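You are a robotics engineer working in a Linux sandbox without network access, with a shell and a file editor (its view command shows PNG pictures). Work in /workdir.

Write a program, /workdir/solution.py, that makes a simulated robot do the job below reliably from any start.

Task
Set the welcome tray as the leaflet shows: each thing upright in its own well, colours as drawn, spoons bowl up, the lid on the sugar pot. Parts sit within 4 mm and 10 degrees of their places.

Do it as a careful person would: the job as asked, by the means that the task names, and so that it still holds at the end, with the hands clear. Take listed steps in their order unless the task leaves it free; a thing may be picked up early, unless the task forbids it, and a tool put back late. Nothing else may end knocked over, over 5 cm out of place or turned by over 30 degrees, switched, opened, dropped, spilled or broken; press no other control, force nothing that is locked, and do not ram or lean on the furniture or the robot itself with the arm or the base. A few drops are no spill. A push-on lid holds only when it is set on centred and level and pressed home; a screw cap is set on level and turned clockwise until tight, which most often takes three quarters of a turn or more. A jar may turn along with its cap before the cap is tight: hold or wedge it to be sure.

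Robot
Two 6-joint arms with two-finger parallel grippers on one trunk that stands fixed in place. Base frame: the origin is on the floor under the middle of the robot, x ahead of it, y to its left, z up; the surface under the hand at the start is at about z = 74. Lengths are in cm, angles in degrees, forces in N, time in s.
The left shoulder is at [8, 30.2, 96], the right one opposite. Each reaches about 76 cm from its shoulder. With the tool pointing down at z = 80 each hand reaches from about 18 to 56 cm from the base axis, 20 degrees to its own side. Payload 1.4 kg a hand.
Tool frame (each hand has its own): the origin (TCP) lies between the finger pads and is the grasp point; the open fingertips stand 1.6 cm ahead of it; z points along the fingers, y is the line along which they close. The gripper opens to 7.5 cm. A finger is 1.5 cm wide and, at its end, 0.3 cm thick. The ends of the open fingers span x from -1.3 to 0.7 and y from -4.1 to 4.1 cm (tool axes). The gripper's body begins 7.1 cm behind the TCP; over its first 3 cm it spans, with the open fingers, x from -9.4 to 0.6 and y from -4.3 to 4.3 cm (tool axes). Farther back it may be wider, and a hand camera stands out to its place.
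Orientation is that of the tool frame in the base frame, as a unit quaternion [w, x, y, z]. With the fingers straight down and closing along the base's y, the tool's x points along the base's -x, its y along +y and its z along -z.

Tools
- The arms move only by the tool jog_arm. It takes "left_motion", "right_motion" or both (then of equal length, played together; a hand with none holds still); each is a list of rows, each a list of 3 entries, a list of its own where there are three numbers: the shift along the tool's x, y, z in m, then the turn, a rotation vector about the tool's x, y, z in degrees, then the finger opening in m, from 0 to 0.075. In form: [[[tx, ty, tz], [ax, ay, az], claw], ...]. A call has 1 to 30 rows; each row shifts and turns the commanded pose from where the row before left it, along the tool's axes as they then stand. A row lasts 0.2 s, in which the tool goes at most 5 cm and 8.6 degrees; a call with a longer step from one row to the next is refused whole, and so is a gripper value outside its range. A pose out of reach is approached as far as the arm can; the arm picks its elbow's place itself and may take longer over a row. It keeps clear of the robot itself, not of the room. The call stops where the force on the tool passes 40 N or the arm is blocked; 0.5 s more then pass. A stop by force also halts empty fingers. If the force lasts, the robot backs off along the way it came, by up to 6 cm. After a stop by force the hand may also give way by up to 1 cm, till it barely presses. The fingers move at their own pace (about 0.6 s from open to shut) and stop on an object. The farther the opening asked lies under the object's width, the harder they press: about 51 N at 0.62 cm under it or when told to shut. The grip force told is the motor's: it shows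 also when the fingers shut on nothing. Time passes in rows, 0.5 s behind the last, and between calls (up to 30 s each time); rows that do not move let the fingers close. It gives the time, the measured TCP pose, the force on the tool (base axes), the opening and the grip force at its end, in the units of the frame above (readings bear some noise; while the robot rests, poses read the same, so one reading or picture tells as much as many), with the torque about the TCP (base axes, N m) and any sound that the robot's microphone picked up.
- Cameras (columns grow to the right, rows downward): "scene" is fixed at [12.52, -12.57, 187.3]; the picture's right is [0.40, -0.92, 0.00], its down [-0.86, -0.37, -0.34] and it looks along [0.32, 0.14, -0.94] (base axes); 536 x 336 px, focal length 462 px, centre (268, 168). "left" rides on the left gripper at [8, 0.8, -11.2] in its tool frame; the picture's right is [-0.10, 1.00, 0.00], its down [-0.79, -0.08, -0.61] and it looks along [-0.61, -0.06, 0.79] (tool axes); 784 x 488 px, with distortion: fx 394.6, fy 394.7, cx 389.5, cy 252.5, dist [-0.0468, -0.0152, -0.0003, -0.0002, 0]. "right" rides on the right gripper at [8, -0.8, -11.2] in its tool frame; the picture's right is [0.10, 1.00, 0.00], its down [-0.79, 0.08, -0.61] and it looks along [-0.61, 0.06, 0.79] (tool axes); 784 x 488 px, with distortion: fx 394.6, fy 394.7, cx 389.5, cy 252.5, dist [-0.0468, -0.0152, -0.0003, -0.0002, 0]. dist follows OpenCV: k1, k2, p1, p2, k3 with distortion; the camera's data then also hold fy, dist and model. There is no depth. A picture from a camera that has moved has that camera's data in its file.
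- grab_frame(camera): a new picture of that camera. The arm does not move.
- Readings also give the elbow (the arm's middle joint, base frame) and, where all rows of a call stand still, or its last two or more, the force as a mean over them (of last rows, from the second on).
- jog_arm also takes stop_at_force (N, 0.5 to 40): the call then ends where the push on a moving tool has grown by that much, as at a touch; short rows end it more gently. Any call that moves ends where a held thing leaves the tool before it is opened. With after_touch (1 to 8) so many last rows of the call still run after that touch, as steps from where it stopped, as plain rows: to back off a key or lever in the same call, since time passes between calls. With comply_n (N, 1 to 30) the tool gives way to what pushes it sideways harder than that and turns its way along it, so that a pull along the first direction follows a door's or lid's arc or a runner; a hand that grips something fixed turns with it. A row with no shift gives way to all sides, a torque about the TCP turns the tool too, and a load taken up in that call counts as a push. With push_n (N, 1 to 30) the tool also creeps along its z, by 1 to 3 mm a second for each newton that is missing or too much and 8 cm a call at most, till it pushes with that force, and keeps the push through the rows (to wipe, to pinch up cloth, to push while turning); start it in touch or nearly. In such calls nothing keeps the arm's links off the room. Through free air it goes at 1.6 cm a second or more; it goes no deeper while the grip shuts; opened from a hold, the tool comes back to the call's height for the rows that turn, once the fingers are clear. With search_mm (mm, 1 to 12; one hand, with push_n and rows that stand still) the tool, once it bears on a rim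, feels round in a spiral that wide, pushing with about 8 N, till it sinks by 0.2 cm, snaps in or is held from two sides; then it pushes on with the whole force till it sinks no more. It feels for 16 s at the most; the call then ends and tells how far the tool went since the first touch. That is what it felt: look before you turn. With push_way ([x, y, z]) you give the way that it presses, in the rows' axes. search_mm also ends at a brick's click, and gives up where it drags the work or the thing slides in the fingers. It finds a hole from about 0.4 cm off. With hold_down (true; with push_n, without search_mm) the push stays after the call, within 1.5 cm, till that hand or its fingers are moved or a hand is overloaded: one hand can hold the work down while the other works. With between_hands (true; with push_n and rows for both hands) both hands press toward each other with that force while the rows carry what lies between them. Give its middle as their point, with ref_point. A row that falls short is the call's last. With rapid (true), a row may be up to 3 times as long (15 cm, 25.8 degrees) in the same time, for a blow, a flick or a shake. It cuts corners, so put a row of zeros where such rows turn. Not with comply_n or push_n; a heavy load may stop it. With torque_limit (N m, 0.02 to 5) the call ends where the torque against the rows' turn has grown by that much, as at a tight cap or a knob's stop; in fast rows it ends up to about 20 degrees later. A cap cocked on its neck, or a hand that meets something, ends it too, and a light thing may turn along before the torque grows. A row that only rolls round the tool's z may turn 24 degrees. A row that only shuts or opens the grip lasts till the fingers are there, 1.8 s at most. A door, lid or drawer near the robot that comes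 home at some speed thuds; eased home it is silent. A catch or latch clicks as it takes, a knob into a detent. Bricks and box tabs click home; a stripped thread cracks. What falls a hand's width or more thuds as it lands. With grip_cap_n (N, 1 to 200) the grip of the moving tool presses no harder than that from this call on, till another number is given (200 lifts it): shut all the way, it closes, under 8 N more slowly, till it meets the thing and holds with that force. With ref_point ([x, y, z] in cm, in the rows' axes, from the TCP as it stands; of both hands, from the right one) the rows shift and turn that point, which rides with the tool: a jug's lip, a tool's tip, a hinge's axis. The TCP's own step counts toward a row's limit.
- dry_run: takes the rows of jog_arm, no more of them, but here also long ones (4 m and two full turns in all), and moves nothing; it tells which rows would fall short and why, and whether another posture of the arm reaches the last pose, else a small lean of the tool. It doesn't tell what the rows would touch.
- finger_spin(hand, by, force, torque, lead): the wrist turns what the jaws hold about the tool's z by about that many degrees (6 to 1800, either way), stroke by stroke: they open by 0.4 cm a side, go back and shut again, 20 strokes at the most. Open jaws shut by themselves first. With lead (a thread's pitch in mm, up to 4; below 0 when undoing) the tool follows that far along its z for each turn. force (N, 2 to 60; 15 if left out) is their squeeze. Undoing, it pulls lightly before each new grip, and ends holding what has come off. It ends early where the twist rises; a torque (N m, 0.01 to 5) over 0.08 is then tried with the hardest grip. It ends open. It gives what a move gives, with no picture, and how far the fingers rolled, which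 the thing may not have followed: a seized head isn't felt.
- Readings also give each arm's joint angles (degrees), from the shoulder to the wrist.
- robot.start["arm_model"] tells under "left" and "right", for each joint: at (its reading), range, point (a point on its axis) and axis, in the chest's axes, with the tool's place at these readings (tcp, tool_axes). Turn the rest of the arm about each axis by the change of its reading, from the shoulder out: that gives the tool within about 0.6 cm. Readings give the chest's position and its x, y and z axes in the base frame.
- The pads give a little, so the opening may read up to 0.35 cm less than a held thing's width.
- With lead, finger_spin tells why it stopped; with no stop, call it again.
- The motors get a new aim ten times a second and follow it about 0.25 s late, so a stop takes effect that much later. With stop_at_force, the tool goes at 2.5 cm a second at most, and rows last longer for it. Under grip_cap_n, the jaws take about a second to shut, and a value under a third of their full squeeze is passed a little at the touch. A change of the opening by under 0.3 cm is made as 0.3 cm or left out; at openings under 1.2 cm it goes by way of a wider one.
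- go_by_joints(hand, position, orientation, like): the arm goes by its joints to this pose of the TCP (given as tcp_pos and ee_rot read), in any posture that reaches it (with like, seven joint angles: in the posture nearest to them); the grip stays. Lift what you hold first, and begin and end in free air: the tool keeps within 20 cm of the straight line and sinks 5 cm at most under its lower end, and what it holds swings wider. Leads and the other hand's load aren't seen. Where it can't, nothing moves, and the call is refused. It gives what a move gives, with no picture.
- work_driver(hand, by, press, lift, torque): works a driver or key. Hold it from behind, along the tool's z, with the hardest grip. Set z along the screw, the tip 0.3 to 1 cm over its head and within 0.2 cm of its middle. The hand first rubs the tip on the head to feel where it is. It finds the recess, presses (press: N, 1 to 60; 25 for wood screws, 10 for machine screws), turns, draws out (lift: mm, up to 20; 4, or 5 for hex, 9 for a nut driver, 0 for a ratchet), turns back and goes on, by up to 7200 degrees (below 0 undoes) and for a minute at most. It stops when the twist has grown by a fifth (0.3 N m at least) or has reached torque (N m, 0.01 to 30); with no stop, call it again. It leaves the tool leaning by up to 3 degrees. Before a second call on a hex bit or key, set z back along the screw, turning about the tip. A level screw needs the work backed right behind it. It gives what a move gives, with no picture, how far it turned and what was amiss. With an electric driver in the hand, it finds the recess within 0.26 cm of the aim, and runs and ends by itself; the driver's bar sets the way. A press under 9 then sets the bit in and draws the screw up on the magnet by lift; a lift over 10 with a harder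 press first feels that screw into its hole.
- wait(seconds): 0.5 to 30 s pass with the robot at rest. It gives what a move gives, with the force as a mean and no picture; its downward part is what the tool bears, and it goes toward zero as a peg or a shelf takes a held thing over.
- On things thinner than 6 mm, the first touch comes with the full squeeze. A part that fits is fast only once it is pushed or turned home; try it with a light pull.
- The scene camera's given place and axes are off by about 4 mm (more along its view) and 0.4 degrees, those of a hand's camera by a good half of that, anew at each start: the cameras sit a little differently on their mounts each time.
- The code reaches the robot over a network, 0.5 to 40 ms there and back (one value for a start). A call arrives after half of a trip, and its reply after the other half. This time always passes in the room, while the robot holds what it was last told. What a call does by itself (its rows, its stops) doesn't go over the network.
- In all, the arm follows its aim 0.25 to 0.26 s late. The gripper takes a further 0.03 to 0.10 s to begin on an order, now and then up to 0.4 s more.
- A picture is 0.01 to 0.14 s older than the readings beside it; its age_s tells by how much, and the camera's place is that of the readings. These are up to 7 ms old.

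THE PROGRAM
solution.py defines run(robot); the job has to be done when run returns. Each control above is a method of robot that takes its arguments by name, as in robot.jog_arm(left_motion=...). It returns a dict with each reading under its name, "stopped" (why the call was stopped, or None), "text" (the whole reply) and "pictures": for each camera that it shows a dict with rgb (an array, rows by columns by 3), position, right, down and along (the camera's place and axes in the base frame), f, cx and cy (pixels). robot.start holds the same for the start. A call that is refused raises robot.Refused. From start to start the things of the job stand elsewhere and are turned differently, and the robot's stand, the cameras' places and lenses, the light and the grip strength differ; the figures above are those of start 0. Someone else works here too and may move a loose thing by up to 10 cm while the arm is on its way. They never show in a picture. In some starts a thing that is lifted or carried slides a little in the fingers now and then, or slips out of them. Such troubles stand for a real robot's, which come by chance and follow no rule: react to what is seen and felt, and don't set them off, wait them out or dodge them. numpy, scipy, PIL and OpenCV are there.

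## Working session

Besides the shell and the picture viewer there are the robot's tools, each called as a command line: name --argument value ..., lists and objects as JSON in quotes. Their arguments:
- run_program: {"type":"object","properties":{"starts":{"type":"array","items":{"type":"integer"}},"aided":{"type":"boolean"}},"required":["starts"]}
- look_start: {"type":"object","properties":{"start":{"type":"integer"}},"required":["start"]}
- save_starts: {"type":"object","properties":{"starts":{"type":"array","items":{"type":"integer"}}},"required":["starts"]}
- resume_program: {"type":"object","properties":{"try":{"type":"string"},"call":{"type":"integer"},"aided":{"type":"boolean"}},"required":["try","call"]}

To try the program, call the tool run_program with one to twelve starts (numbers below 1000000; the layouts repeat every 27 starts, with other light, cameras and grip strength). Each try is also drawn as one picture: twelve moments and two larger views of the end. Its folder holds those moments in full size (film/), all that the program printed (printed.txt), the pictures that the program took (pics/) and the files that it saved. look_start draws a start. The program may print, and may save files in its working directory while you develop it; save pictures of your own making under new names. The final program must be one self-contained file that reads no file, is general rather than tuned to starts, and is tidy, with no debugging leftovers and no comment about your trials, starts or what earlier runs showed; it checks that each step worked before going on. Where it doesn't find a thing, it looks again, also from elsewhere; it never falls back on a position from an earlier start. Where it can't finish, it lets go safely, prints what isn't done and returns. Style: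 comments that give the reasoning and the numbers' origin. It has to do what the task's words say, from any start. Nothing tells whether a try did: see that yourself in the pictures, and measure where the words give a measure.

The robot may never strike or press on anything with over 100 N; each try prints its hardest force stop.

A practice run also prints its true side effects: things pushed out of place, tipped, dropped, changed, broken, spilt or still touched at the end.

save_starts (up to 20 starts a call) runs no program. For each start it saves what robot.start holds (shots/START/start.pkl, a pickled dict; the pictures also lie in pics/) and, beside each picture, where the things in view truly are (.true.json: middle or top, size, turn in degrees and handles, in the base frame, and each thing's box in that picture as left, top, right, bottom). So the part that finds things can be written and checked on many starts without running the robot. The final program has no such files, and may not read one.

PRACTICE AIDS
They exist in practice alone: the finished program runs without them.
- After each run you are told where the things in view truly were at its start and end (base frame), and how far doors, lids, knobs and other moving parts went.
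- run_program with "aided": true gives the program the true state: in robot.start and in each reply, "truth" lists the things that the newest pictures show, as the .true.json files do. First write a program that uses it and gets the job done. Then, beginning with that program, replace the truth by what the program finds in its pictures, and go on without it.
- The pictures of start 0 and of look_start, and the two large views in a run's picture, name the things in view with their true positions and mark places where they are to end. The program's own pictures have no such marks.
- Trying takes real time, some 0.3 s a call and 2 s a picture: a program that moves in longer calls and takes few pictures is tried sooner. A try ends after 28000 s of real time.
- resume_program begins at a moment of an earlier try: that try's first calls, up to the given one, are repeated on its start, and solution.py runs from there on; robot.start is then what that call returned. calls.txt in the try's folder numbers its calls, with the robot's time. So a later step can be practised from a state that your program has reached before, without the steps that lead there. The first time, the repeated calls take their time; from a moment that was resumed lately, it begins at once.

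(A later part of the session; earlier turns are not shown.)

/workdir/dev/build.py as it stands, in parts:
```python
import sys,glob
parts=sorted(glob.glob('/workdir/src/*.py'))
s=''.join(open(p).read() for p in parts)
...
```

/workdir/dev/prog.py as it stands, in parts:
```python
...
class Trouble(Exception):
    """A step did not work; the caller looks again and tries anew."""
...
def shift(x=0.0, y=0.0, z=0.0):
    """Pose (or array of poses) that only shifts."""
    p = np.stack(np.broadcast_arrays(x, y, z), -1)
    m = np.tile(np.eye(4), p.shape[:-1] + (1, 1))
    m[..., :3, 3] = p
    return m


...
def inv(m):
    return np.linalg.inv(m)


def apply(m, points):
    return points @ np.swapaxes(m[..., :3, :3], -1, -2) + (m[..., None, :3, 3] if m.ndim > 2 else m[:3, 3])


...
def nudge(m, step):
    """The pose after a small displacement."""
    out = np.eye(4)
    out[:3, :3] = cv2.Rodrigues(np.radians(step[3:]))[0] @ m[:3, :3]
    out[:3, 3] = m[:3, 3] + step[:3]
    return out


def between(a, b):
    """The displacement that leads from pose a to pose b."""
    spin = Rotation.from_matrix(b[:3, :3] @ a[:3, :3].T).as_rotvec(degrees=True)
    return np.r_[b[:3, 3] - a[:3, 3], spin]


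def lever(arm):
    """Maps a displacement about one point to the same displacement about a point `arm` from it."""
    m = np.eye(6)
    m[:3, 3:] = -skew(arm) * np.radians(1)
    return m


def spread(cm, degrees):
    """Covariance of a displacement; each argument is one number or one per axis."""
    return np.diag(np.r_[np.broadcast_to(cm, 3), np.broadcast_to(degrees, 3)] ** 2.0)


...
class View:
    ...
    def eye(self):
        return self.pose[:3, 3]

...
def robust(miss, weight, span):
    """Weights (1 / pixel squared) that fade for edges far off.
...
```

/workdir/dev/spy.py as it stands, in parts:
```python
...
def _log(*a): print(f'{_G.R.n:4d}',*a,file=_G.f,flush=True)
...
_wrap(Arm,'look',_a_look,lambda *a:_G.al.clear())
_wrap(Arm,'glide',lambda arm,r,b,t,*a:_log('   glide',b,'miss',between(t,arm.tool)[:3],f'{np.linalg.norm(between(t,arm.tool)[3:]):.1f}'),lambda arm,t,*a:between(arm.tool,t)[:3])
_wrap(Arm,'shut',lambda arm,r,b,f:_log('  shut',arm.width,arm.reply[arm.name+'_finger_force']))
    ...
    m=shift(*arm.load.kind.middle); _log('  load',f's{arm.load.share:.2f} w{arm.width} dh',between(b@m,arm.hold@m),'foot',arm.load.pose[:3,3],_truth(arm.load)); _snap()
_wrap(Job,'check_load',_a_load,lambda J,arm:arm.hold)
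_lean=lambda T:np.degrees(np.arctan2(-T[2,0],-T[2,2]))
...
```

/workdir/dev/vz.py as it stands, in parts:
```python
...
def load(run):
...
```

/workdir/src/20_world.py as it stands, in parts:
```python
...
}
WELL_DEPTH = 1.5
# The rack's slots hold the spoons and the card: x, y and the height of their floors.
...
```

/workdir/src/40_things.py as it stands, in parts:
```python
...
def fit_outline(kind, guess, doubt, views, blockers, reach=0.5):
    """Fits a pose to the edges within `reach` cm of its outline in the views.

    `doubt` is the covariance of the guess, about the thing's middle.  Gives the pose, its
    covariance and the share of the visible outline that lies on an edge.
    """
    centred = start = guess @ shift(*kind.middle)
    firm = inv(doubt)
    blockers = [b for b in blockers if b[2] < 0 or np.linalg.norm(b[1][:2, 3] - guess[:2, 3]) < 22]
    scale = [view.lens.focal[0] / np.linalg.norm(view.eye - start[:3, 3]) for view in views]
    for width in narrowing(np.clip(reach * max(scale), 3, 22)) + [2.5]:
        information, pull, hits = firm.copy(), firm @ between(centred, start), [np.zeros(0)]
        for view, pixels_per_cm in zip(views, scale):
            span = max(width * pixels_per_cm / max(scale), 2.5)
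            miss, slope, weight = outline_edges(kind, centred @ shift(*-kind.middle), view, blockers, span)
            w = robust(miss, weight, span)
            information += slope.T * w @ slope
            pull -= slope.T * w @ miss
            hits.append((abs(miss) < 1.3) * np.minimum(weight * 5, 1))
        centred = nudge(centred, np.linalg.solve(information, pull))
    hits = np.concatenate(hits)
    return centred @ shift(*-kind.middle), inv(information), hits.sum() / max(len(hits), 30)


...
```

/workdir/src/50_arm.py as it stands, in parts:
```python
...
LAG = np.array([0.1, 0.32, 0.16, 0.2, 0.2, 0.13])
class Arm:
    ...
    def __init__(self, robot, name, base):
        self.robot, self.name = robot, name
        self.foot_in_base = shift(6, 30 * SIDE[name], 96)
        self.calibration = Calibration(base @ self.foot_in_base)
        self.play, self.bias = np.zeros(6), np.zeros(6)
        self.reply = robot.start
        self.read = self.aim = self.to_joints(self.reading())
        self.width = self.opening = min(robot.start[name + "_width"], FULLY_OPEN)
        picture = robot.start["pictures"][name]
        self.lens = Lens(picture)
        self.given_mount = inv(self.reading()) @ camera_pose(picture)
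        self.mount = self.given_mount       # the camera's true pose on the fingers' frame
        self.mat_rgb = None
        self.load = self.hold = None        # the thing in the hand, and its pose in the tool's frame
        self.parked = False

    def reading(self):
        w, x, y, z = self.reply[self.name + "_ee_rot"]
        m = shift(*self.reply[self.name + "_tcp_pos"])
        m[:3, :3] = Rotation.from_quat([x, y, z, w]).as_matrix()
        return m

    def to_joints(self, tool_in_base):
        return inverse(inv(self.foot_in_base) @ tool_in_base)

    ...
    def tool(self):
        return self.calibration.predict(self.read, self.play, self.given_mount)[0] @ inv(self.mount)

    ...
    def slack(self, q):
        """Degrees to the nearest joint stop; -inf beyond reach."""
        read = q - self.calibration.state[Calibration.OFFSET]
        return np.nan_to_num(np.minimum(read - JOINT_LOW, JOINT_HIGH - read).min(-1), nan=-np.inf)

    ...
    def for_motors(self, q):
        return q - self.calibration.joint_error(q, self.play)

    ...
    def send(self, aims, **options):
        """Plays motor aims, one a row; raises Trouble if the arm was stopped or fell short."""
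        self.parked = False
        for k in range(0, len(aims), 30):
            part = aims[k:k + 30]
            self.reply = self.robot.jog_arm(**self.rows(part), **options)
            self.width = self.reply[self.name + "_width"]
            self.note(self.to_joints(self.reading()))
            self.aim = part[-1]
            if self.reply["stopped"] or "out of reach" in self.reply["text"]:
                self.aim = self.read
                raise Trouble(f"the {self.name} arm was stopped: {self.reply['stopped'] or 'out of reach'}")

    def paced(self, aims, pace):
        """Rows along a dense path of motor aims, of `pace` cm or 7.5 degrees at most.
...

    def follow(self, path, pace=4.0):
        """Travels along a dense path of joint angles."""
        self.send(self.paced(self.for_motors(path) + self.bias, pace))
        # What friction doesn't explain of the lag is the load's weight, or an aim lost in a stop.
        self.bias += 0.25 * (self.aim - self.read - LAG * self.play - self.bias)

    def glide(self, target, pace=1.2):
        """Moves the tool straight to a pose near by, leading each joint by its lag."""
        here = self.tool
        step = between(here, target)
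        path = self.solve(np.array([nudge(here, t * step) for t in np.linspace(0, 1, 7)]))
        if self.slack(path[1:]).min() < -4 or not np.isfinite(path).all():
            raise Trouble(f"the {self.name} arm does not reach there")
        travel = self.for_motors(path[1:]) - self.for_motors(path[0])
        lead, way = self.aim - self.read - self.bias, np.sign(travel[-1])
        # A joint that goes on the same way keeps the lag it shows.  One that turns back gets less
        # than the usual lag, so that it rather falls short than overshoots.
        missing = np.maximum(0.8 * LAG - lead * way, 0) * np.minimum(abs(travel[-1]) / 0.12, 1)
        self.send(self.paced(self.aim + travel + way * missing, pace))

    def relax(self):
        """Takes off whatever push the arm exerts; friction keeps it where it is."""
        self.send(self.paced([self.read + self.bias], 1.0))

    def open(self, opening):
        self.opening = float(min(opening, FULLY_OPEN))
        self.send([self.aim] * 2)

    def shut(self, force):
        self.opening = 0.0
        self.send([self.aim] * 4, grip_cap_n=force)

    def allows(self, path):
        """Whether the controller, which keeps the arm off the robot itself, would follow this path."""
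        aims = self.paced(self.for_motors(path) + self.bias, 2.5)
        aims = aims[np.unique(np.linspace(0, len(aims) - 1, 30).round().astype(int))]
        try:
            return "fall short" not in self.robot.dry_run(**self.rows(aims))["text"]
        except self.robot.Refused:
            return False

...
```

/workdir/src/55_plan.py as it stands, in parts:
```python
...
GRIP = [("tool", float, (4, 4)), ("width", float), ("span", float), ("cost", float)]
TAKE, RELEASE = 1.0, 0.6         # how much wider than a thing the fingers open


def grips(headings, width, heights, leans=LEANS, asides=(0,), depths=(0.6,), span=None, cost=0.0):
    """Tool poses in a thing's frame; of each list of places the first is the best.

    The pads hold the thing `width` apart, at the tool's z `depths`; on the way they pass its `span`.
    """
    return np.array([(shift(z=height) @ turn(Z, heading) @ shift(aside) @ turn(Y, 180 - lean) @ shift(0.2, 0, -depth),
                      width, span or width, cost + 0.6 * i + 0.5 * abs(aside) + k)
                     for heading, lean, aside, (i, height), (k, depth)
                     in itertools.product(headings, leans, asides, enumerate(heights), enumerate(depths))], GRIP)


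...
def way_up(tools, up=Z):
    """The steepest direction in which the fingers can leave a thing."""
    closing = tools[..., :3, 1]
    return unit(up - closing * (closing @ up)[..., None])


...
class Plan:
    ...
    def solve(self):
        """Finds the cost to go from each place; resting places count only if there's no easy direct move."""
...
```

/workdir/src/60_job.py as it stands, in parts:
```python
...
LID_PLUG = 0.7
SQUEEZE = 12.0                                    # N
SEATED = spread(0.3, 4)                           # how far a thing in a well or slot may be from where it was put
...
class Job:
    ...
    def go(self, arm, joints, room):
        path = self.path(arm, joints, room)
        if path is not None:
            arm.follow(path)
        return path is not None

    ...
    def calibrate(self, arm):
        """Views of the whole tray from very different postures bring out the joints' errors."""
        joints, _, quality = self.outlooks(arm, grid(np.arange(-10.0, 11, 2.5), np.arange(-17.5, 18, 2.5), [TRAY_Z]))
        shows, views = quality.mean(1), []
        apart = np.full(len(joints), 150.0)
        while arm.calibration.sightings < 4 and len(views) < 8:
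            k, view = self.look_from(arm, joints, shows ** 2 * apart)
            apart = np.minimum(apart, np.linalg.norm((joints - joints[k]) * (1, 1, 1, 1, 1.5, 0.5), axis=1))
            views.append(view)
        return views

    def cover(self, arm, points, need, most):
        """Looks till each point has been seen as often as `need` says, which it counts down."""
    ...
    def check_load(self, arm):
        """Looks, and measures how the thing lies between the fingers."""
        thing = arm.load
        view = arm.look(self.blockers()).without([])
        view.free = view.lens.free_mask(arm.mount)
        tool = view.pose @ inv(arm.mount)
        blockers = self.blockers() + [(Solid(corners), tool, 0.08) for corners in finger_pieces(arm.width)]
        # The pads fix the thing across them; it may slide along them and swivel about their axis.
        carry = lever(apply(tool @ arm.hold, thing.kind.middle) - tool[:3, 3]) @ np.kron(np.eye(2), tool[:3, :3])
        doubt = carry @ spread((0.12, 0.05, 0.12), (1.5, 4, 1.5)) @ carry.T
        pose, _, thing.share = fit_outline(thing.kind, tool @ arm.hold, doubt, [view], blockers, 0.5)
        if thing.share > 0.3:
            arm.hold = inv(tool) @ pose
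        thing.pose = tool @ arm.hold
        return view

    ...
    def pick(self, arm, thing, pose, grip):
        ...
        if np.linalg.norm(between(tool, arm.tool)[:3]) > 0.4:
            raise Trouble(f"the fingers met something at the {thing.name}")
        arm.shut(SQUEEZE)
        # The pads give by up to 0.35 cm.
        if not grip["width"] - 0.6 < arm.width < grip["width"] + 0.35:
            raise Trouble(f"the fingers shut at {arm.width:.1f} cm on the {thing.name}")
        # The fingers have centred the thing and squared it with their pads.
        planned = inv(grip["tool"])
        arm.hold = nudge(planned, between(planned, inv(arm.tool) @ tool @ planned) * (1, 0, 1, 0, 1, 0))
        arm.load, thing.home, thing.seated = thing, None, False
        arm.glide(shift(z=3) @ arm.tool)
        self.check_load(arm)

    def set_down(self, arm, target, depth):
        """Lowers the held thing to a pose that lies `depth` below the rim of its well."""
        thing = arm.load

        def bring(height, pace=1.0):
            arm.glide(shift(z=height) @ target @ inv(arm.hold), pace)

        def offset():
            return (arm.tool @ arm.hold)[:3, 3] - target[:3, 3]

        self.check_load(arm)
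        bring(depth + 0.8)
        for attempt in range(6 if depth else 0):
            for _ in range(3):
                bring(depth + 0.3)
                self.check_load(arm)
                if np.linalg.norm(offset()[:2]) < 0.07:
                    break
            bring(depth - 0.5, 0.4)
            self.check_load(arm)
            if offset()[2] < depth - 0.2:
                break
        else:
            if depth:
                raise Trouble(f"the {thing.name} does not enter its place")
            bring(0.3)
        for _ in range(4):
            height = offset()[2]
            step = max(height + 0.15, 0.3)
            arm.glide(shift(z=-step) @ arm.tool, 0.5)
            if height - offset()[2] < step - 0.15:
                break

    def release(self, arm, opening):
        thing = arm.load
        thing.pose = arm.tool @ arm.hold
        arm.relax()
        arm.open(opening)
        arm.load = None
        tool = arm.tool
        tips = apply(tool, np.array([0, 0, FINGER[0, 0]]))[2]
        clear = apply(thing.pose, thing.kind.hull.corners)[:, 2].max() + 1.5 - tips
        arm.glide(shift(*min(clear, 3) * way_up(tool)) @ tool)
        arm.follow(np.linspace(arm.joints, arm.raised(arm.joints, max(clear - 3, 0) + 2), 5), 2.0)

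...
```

View /tmp/a.png

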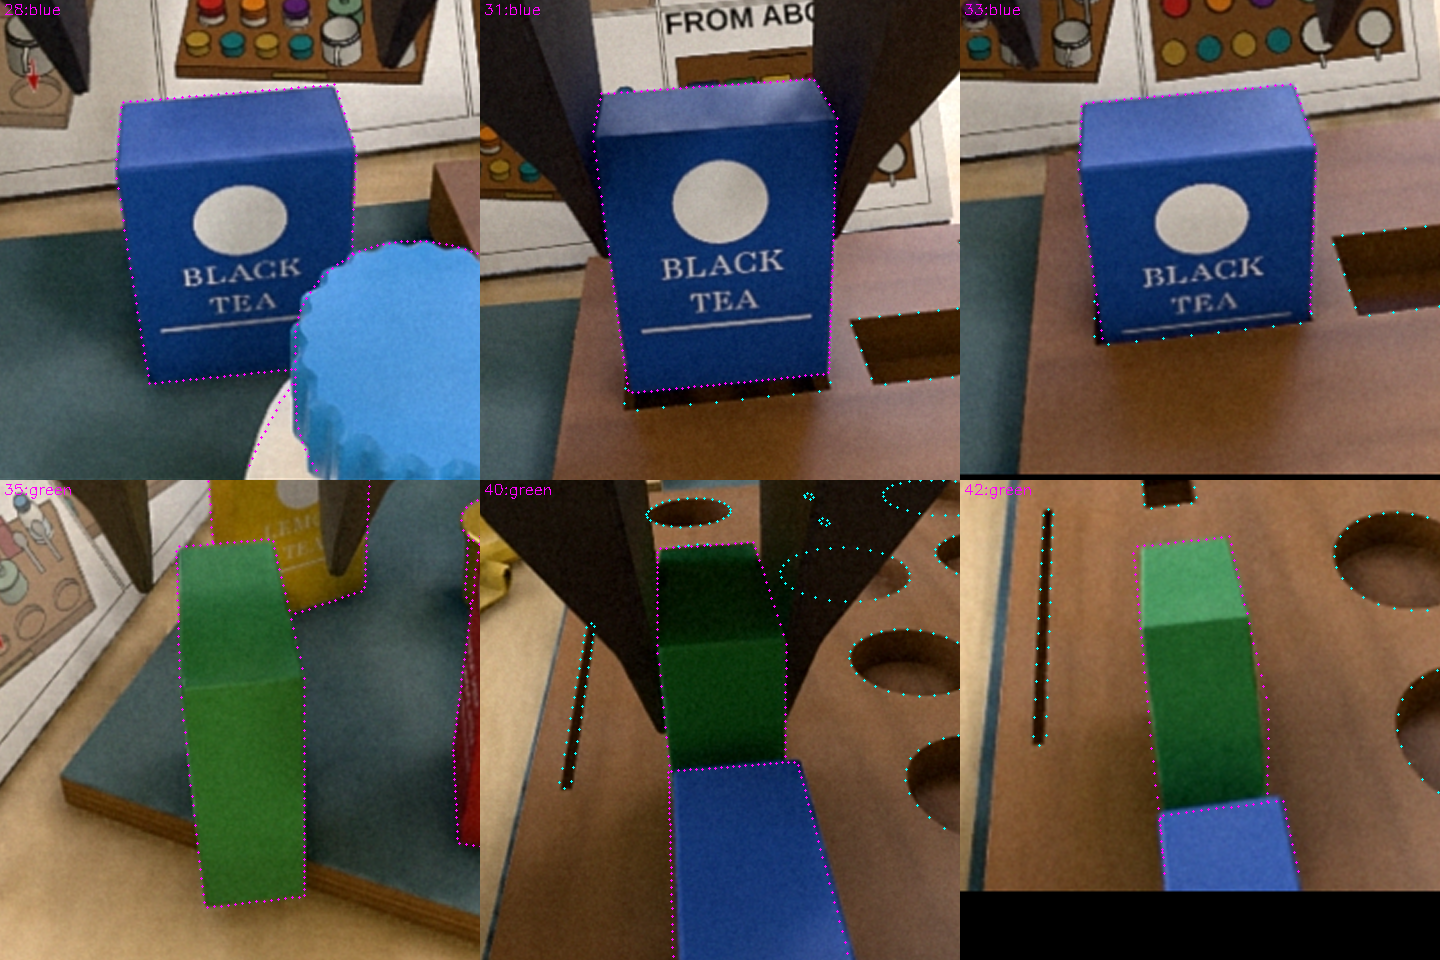

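```bash
cd /workdir; python - <<'EOF'
def sub(p,a,b,cnt=1):
    p='/workdir/src/'+p;s=open(p).read();assert a in s,(p,a);open(p,'w').write(s.replace(a,b,cnt))
def span(p,a,b,new):
    p='/workdir/src/'+p;s=open(p).read();i=s.index(a);j=s.index(b,i);open(p,'w').write(s[:i]+new+s[j:])
open('/workdir/dev/ed.py','w').write('''def sub(p,a,b,cnt=1):
    p='/workdir/src/'+p;s=open(p).read();assert a in s,(p,a);open(p,'w').write(s.replace(a,b,cnt))
def span(p,a,b,new):
    p='/workdir/src/'+p;s=open(p).read();i=s.index(a);j=s.index(b,i) if b else len(s);open(p,'w').write(s[:i]+new+s[j:])
''')
sub('20_world.py','WELL_DEPTH = 1.5','WELL_DEPTH = 1.6')
sub('50_arm.py','''        self.play, self.bias = np.zeros(6), np.zeros(6)
        self.reply = robot.start
        self.read = self.aim = self.to_joints(self.reading())
''','''        self.play = np.zeros(6)
        self.reply = robot.start
        self.read = self.aim = self.to_joints(self.reading())
        self.dragged = self.aim             # where friction alone would leave the joints
        self.bias = np.zeros(6)             # how far from there they read when nothing is in the way
''')
sub('50_arm.py','''            self.aim = part[-1]
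            if self.reply["stopped"] or "out of reach" in self.reply["text"]:
                self.aim = self.read
''','''            for self.aim in part:
                self.dragged = np.clip(self.dragged, self.aim - LAG, self.aim + LAG)
            if self.reply["stopped"] or "out of reach" in self.reply["text"]:
                self.aim = self.dragged = self.read
''')
span('50_arm.py','    def follow(self','    def open(self','''    def follow(self, path, pace=4.0):
        """Travels along a dense path of joint angles."""
        self.send(self.paced(self.for_motors(path), pace))
        self.bias = self.dragged - self.read

    def travel_to(self, poses):
        """By how much the motors have to turn for the tool to go from where it is to these poses."""
        path = self.solve(np.array([self.tool, *poses]))
        if self.slack(path[1:]).min() < -4 or not np.isfinite(path).all():
            raise Trouble(f"the {self.name} arm does not reach there")
        return self.for_motors(path[1:]) - self.for_motors(path[0])

    def glide(self, target, pace=1.2, touching=False):
        """Moves the tool straight to a pose near by, leading each joint by its lag.

        Against something in the way it presses with about 0.5 N for each millimetre left to go.
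        """
        if not touching:
            self.bias = self.dragged - self.read
        here = self.tool
        step = between(here, target)
        path = self.read + self.bias + self.travel_to([nudge(here, t * step) for t in np.linspace(0, 1, 7)[1:]])
        way = np.clip((path[-1] - self.dragged) / 0.12, -1, 1)
        self.send(self.paced(path + LAG * way + (self.aim - self.dragged) * (1 - abs(way)), pace))

    def stir(self, radius):
        """Circles about the present aim, so that a thing pressed on a rim finds the opening."""
        angles = np.radians(np.arange(0, 481, 40))
        radii = radius * np.minimum(np.minimum(angles, angles[::-1]) / 1.2, 1)
        self.send(self.aim + self.travel_to(shift(radii * np.cos(angles), radii * np.sin(angles)) @ self.tool))

    def relax(self):
        """Takes off whatever push the arm exerts; friction keeps it where it is."""
        self.send(self.paced([self.read + self.bias], 1.0))

''')
sub('50_arm.py','aims = self.paced(self.for_motors(path) + self.bias, 2.5)','aims = self.paced(self.for_motors(path), 2.5)')
sub('50_arm.py','''        self.load = self.hold = None        # the thing in the hand, and its pose in the tool's frame
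''','''        self.load = None                    # the thing in the hand
        self.taken = self.hold = None       # its pose in the tool's frame when it was gripped, and now
''')
# nuisance: outline shrink
sub('40_things.py','''            w = robust(miss, weight, span)
            information += slope.T * w @ slope
            pull -= slope.T * w @ miss
''','''            w = robust(miss, weight, span)
            # Blur and rounded edges may shift a whole outline in or out, by half a pixel or so.
            swell = slope.T @ w / (w.sum() + 1 / 0.5 ** 2)
            information += slope.T * w @ slope - np.outer(swell, slope.T @ w)
            pull -= slope.T * w @ miss - swell * (w @ miss)
''')
span('60_job.py','        # The pads fix the thing across them','        return view\n\n    # ---- handling','''        # The pads fix the thing across them; it may slide down between them and swivel about their axis.
        axes = np.kron(np.eye(2), tool[:3, :3])
        slide = np.r_[0.3 * way_up(tool), 0, 0, 0]
        carry = lever(apply(tool @ arm.taken, thing.kind.middle) - apply(tool, PAD))
        doubt = carry @ (axes @ spread(0.05, (1.0, 3, 1.0)) @ axes.T + np.outer(slide, slide)) @ carry.T
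        pose, _, thing.share = fit_outline(thing.kind, tool @ arm.taken, doubt, [view], blockers, 0.5)
        if thing.share > 0.3:
            arm.hold = inv(tool) @ pose
        thing.pose = tool @ arm.hold
''')
sub('55_plan.py','''TAKE, RELEASE =''','''PAD = np.array([-0.2, 0, 0.6])   # the middle of the part of the pads that grips
TAKE, RELEASE =''')
sub('55_plan.py','shift(0.2, 0, -depth)','shift(-PAD[0], 0, -depth)')
sub('55_plan.py','depths=(0.6,), span','depths=(PAD[2],), span')
sub('60_job.py','arm.hold = nudge(planned,','arm.taken = arm.hold = nudge(planned,')
span('60_job.py','    def set_down(self','    def release(self','''    def set_down(self, arm, target, depth):
        """Lowers the held thing to a pose that lies `depth` below the rim of its well."""
        def foot():
            return (arm.tool @ arm.hold)[:3, 3] - target[:3, 3]

        def bring(height, touching=False):
            arm.glide(shift(z=height) @ target @ inv(arm.hold), 0.6, touching)

        self.check_load(arm)
        for attempt in range(6):
            bring(depth + 0.9, attempt > 0)
            bring(depth + 0.45)
            if depth:
                self.check_load(arm)
                if np.linalg.norm(foot()[:2]) > 0.06:
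                    bring(depth + 0.25)
            bring(depth - PRESS)
            stalls = 0
            while stalls < 3:
                height = foot()[2]
                if height > depth - 0.25 and depth:
                    arm.stir(0.15 + 0.1 * stalls + 0.03 * attempt)
                arm.glide(shift(z=-PRESS - 0.5 * (0.8 < foot()[2] < depth - 0.3)) @ arm.tool, 0.5, touching=True)
                if foot()[2] > height - 0.15:
                    if foot()[2] < 0.3:
                        return
                    stalls += 1
            self.check_load(arm)
            if foot()[2] < 0.3:
                return
        raise Trouble(f"the {arm.load.name} does not enter its place")

''')
sub('60_job.py','SQUEEZE = 12.0 ','PRESS = 0.5                                       # how far the aim leads when setting down: about 2.5 N\nSQUEEZE = 20.0 ')
EOF
cd dev; python - <<'EOF'
s=open('spy.py').read()
s=s.replace("lambda arm,r,b,t,*a:_log('   glide',b,'miss',between(t,arm.tool)[:3],f'{np.linalg.norm(between(t,arm.tool)[3:]):.1f}'),lambda arm,t,*a:between(arm.tool,t)[:3])","lambda arm,r,b,t,*a,**k:_log('   glide',b,'miss',between(t,arm.tool)[:3],f'{np.linalg.norm(between(t,arm.tool)[3:]):.1f}',(arm.tool@arm.hold)[:3,3] if arm.load else ''),lambda arm,t,*a,**k:between(arm.tool,t)[:3])\n_wrap(Arm,'stir',lambda arm,r,b,x:_log('   stir',x,(arm.tool@arm.hold)[:3,3]))")
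s=s.replace("lambda J,arm:arm.hold)","lambda J,arm:arm.taken)")
open('spy.py','w').write(s)
EOF
python build.py rec spy
```

```text
(no output)
```

run_program --starts '[0,2,5]' --aided true

```text
start 0: the program ran to its end; ended at 7841 s after 5355 calls; force stops 0; side effects: none; picture: runs/016_start0/film.png
truly, at the start (base frame, cm): blue tea carton middle [56.5, 20.9, 78.4], turned -90.0 degrees; green tea carton middle [55.4, 39.9, 78.4], turned -62.0 degrees; yellow tea carton middle [57.5, 31.0, 78.4], turned 46.0 degrees; shortbread packet middle [50.0, 37.3, 79.0], turned 103.0 degrees; shortbread packet middle [37.7, 38.1, 79.0], turned -109.0 degrees; small milk bottle middle [49.1, 19.3, 79.8], turned 12.0 degrees; mini red jam jar middle [37.1, 30.8, 77.4], turned -89.0 degrees; mini orange jam jar middle [37.4, 21.0, 77.4], turned 172.0 degrees; mini purple jam jar middle [42.6, 31.9, 77.4], turned -2.0 degrees; gold coffee capsule middle [32.7, 39.7, 76.7], turned 13.0 degrees; teal coffee capsule middle [44.0, 38.2, 76.7], turned 156.0 degrees; gold coffee capsule middle [50.5, 29.0, 76.7], turned 73.0 degrees; teal coffee capsule middle [28.8, 25.6, 76.7], turned 153.0 degrees; blue rimmed cup middle [28.7, -0.2, 78.1], turned -80.0 degrees; coffee spoon middle [57.4, -25.2, 80.9], turned -90.0 degrees; blue rimmed cup middle [43.5, -42.6, 78.1], turned -129.0 degrees
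truly, at the end (base frame, cm): blue tea carton middle [54.5, 11.8, 79.0], turned -90.0 degrees; green tea carton middle [54.5, 6.1, 79.0], turned -90.0 degrees; yellow tea carton middle [54.4, 0.3, 79.0], turned 90.0 degrees; shortbread packet middle [54.4, -6.0, 79.6], turned 90.0 degrees; shortbread packet middle [54.5, -10.4, 79.6], turned -90.0 degrees; small milk bottle middle [54.5, -16.6, 80.4], turned -3.0 degrees; mini red jam jar middle [47.5, 11.9, 78.2], turned -53.0 degrees; mini orange jam jar middle [47.7, 5.6, 78.2], turned -47.0 degrees; mini purple jam jar middle [47.7, -0.6, 78.2], turned 10.0 degrees; gold coffee capsule middle [40.8, 12.8, 77.7], turned -107.0 degrees; teal coffee capsule middle [44.1, 4.0, 79.0], turned -139.0 degrees; gold coffee capsule middle [40.9, 2.9, 77.7], turned 162.0 degrees; teal coffee capsule middle [32.8, -24.0, 76.8], turned -135.0 degrees; blue rimmed cup middle [40.0, -16.5, 79.1], turned 180.0 degrees; coffee spoon middle [49.1, -25.6, 76.4], turned -180.0 degrees; blue rimmed cup middle [40.0, -8.3, 79.1], turned -177.0 degrees
y to move the card
pot: the pot does not enter its place
pot: the pot is not where it was
pot: the pot does not enter its place
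lid: the lid does not enter its place
spoon 1: the spoon does not enter its place
spoon 1: no way to move the spoon
spoon 1: no way to move the spoon
spoon 1: no way to move the spoon
spoon 1: no way to move the spoon
spoon 1: no way to move the spoon
spoon 1: no way to move the spoon
spoon 2: no way to move the spoon
spoon 2: no way to move the spoon
spoon 2: no way to move the spoon
spoon 2: no way to move the spoon
spoon 2: no way to move the spoon
spoon 2: no way to move the spoon
spoon 2: no way to move the spoon
spoon 2: no way to move the spoon
gold capsule 1: the left arm was stopped: out of reach
teal capsule 1: the teal capsule does not enter its place
teal capsule 1: the teal capsule does not enter its place
teal capsule 1: the fingers shut at 0.0 cm on the teal capsule
teal capsule 1: the cup is not where it was
teal capsule 1: the cup is not where it was
teal capsule 1: the teal capsule is not where it was
teal capsule 1: the teal capsule is not where it was
teal capsule 1: the teal capsule is not where it was
gold capsule 2: the gold capsule does not enter its place
teal capsule 2: the right arm was stopped: stopped in row 4 (right hand): the held thing left the tool; the commanded pose is now the measured one
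teal capsule 2: the fingers shut at 0.1 cm on the teal capsule
teal capsule 2: the right arm was stopped: stopped in row 2 (right hand): the held thing left the tool; the commanded pose is now the measured one
teal capsule 2: the fingers met something at the teal capsule
teal capsule 2: the fingers met something at the teal capsule
teal capsule 2: the teal capsule does not enter its place
cup 1: the cup needs another grip
cup 1: the cup does not enter its place
cup 1: the cup needs another grip
cup 1: the cup does not enter its place
cup 1: the cup does not enter its place
cup 1: the cup needs another grip
cup 1: no way to move the cup
cup 1: no way to move the cup
cup 2: the cup does not enter its place
cup 2: the fingers shut at 6.7 cm on the cup
cup 2: no way to move the cup
cup 2: no way to move the cup
cup 2: the fingers shut at 6.5 cm on the cup
cup 2: the fingers shut at 6.4 cm on the cup
cup 2: no way to move the cup
cup 2: the fingers shut at 6.5 cm on the cup
not done: ['green tea', 'card', 'red jam', 'lid', 'spoon 1', 'spoon 2', 'teal capsule 1', 'gold capsule 2', 'teal capsule 2', 'cup 1', 'cup 2']

start 2: the program ran to its end; ended at 5309 s after 3572 calls; force stops 0; side effects: none; picture: runs/016_start2/film.png
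truly, at the start (base frame, cm): blue tea carton middle [51.5, 15.9, 78.4], turned -90.0 degrees; green tea carton middle [50.7, 32.1, 78.4], turned 54.0 degrees; yellow tea carton middle [48.6, 23.1, 78.4], turned 133.0 degrees; shortbread packet middle [40.7, 34.9, 79.0], turned -103.0 degrees; shortbread packet middle [35.6, 23.8, 79.0], turned -163.0 degrees; small milk bottle middle [43.5, 17.0, 79.8], turned -90.0 degrees; mini red jam jar middle [27.5, 10.6, 77.4], turned -175.0 degrees; mini orange jam jar middle [24.5, 0.6, 77.4], turned -79.0 degrees; mini purple jam jar middle [30.2, 16.7, 77.4], turned 85.0 degrees; gold coffee capsule middle [26.3, 34.0, 76.7], turned 32.0 degrees; teal coffee capsule middle [37.4, 18.1, 76.7], turned 138.0 degrees; gold coffee capsule middle [24.4, 23.7, 76.7], turned -148.0 degrees; teal coffee capsule middle [26.1, -11.0, 76.7], turned -30.0 degrees; blue rimmed cup middle [26.3, -22.5, 78.1], turned -68.0 degrees; coffee spoon middle [52.4, -30.2, 80.9], turned -90.0 degrees; blue rimmed cup middle [29.4, -38.8, 78.1], turned -151.0 degrees
truly, at the end (base frame, cm): blue tea carton middle [49.1, 8.0, 79.0], turned -92.0 degrees; green tea carton middle [48.9, 2.1, 79.0], turned -92.0 degrees; yellow tea carton middle [48.7, -3.6, 79.0], turned 88.0 degrees; shortbread packet middle [48.3, -14.2, 79.6], turned 88.0 degrees; shortbread packet middle [48.5, -9.9, 79.6], turned -92.0 degrees; small milk bottle middle [48.1, -20.5, 80.4], turned -118.0 degrees; mini red jam jar middle [42.3, 8.1, 78.2], turned 34.0 degrees; mini orange jam jar middle [42.2, 2.0, 78.2], turned -67.0 degrees; mini purple jam jar middle [42.0, -4.3, 78.2], turned -54.0 degrees; teal coffee capsule middle [37.3, 1.3, 78.9], turned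 -19.0 degrees; teal coffee capsule middle [35.1, -5.5, 77.7], turned 122.0 degrees; blue rimmed cup middle [32.5, -26.7, 78.1], turned 166.0 degrees; coffee spoon middle [41.9, -21.1, 81.0], turned -92.0 degrees; blue rimmed cup middle [35.6, -20.2, 79.1], turned -29.0 degrees; coffee spoon middle [42.0, -17.5, 81.0], turned -92.0 degrees; green sugar pot middle [42.3, -11.5, 78.2], turned -88.0 degrees
card: the card does not enter its place
card: the right arm was stopped: stopped in row 7 (right hand): the held thing left the tool; the commanded pose is now the measured one
card: no way to move the card
card: no way to move the card
card: no way to move the card
card: no way to move the card
card: no way to move the card
card: no way to move the card
purple jam: the purple jam is not where it was
pot: the pot does not enter its place
gold capsule 1: the gold capsule does not enter its place
gold capsule 1: the gold capsule does not enter its place
gold capsule 1: the fingers shut at 0.0 cm on the gold capsule
gold capsule 1: the gold capsule is not where it was
gold capsule 2: no way to move the gold capsule
gold capsule 2: no way to move the gold capsule
gold capsule 2: no way to move the gold capsule
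gold capsule 2: no way to move the gold capsule
gold capsule 2: no way to move the gold capsule
gold capsule 2: no way to move the gold capsule
gold capsule 2: no way to move the gold capsule
gold capsule 2: no way to move the gold capsule
teal capsule 2: the teal capsule does not enter its place
teal capsule 2: the teal capsule is not where it was
teal capsule 2: the teal capsule is not where it was
teal capsule 2: the teal capsule does not enter its place
teal capsule 2: the teal capsule does not enter its place
teal capsule 2: the teal capsule is not where it was
teal capsule 2: the teal capsule is not where it was
teal capsule 2: the teal capsule is not where it was
cup 1: the cup does not enter its place
cup 1: the cup does not enter its place
cup 1: the pot is not where it was
cup 1: the pot is not where it was
cup 1: the cup does not enter its place
cup 1: the cup does not enter its place
cup 1: the cup does not enter its place
cup 1: the pot is not where it was
cup 2: the cup does not enter its place
cup 2: the right arm was stopped: stopped in row 9 (right hand): the arm was blocked (hand on something outside); the commanded pose is now the measured one
cup 2: the left arm was stopped: out of reach
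cup 2: the right arm was stopped: stopped in row 9 (right hand): the arm was blocked (hand on something outside); the commanded pose is now the measured one
not done: ['blue tea', 'green tea', 'yellow tea', 'shortbread 1', 'shortbread 2', 'milk', 'card', 'red jam', 'orange jam', 'purple jam', 'pot', 'lid', 'spoon 1', 'spoon 2', 'teal capsule 1', 'gold capsule 2', 'teal capsule 2', 'cup 1']

start 5: the program ran to its end; ended at 9577 s after 6559 calls; force stops 1, the hardest at 40 N; side effects: wt pod2 is still touched; picture: runs/016_start5/film.png
truly, at the start (base frame, cm): blue tea carton middle [54.7, 16.1, 78.4], turned 93.0 degrees; green tea carton middle [47.9, 32.2, 78.4], turned -79.0 degrees; yellow tea carton middle [51.5, 23.7, 78.4], turned -90.0 degrees; shortbread packet middle [43.5, 31.0, 79.0], turned -90.0 degrees; shortbread packet middle [25.4, -0.8, 79.0], turned -66.0 degrees; small milk bottle middle [43.5, 17.0, 79.8], turned -90.0 degrees; mini red jam jar middle [26.2, -7.3, 77.4], turned 138.0 degrees; mini orange jam jar middle [35.0, 16.5, 77.4], turned -90.0 degrees; mini purple jam jar middle [35.7, 35.4, 77.4], turned 99.0 degrees; gold coffee capsule middle [29.4, 35.1, 76.7], turned 103.0 degrees; teal coffee capsule middle [26.4, -13.7, 76.7], turned 8.0 degrees; gold coffee capsule middle [23.1, 33.0, 76.7], turned -134.0 degrees; teal coffee capsule middle [35.1, 24.4, 76.7], turned -51.0 degrees; blue rimmed cup middle [40.8, -31.1, 78.1], turned 15.0 degrees; coffee spoon middle [52.4, -30.2, 80.9], turned -90.0 degrees; blue rimmed cup middle [29.0, -32.3, 78.1], turned 76.0 degrees
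truly, at the end (base frame, cm): blue tea carton middle [49.6, 6.7, 79.0], turned 90.0 degrees; green tea carton middle [49.6, 1.0, 79.0], turned -90.0 degrees; yellow tea carton middle [49.6, -4.8, 79.0], turned -90.0 degrees; shortbread packet middle [51.9, 15.9, 79.0], turned 0.0 degrees; shortbread packet middle [49.6, -11.0, 79.6], turned -88.0 degrees; small milk bottle middle [49.6, -21.7, 80.4], turned -168.0 degrees; mini red jam jar middle [42.9, 6.7, 78.2], turned 170.0 degrees; mini orange jam jar middle [42.8, 0.5, 78.2], turned -131.0 degrees; mini purple jam jar middle [42.9, -5.7, 78.2], turned -27.0 degrees; gold coffee capsule middle [52.0, 28.0, 76.8], turned 64.0 degrees; teal coffee capsule middle [27.8, -13.5, 76.7], turned -179.0 degrees; gold coffee capsule middle [9.6, 7.0, 15.6], turned 144.0 degrees; blue rimmed cup middle [37.2, -21.2, 79.1], turned 7.0 degrees; blue rimmed cup middle [44.4, -12.8, 80.7], turned 157.0 degrees; coffee spoon middle [43.3, -17.2, 77.6], turned -85.0 degrees; green sugar pot middle [24.1, -22.6, 77.2], turned -167.0 degrees
pot: the pot is not where it was
pot: the right arm was stopped: out of reach
pot: the pot is not where it was
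pot: the pot is not where it was
pot: the pot is not where it was
pot: the pot is not where it was
gold capsule 1: the gold capsule does not enter its place
gold capsule 1: the gold capsule does not enter its place
gold capsule 1: the gold capsule is not where it was
gold capsule 1: the gold capsule does not enter its place
gold capsule 1: the gold capsule does not enter its place
gold capsule 1: the gold capsule does not enter its place
gold capsule 1: the left arm was stopped: out of reach
gold capsule 1: the fingers met something at the gold capsule
teal capsule 1: the teal capsule does not enter its place
teal capsule 1: the fingers shut at 0.0 cm on the teal capsule
teal capsule 1: the fingers shut at 0.0 cm on the teal capsule
gold capsule 2: the gold capsule does not enter its place
gold capsule 2: the fingers shut at 0.1 cm on the gold capsule
gold capsule 2: the gold capsule is not where it was
gold capsule 2: the gold capsule is not where it was
gold capsule 2: the gold capsule is not where it was
teal capsule 2: the fingers shut at 0.0 cm on the teal capsule
teal capsule 2: the fingers shut at 0.0 cm on the teal capsule
teal capsule 2: the fingers shut at 0.0 cm on the teal capsule
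teal capsule 2: the fingers shut at 0.0 cm on the teal capsule
teal capsule 2: the fingers shut at 2.8 cm on the teal capsule
teal capsule 2: the fingers shut at 0.0 cm on the teal capsule
cup 1: the cup does not enter its place
cup 1: the cup does not enter its place
cup 1: the cup does not enter its place
cup 1: the cup does not enter its place
cup 1: the right arm was stopped: stopped in row 6 (right hand): the force on the tool passed its limit at 40 N (the readings are from after the stop); the commanded pose is now the measured one
cup 1: the cup is not where it was
cup 1: the cup does not enter its place
cup 1: the cup is not where it was
cup 2: the cup does not enter its place
cup 2: the cup does not enter its place
cup 2: the cup needs another grip
cup 2: the cup needs another grip
cup 2: the cup is not where it was
cup 2: the cup does not enter its place
cup 2: the cup is not where it was
cup 2: the cup is not where it was
not done: ['blue tea', 'green tea', 'yellow tea', 'shortbread 1', 'shortbread 2', 'card', 'red jam', 'orange jam', 'pot', 'lid', 'spoon 1', 'gold capsule 1', 'teal capsule 1', 'gold capsule 2', 'teal capsule 2', 'cup 1', 'cup 2']
```

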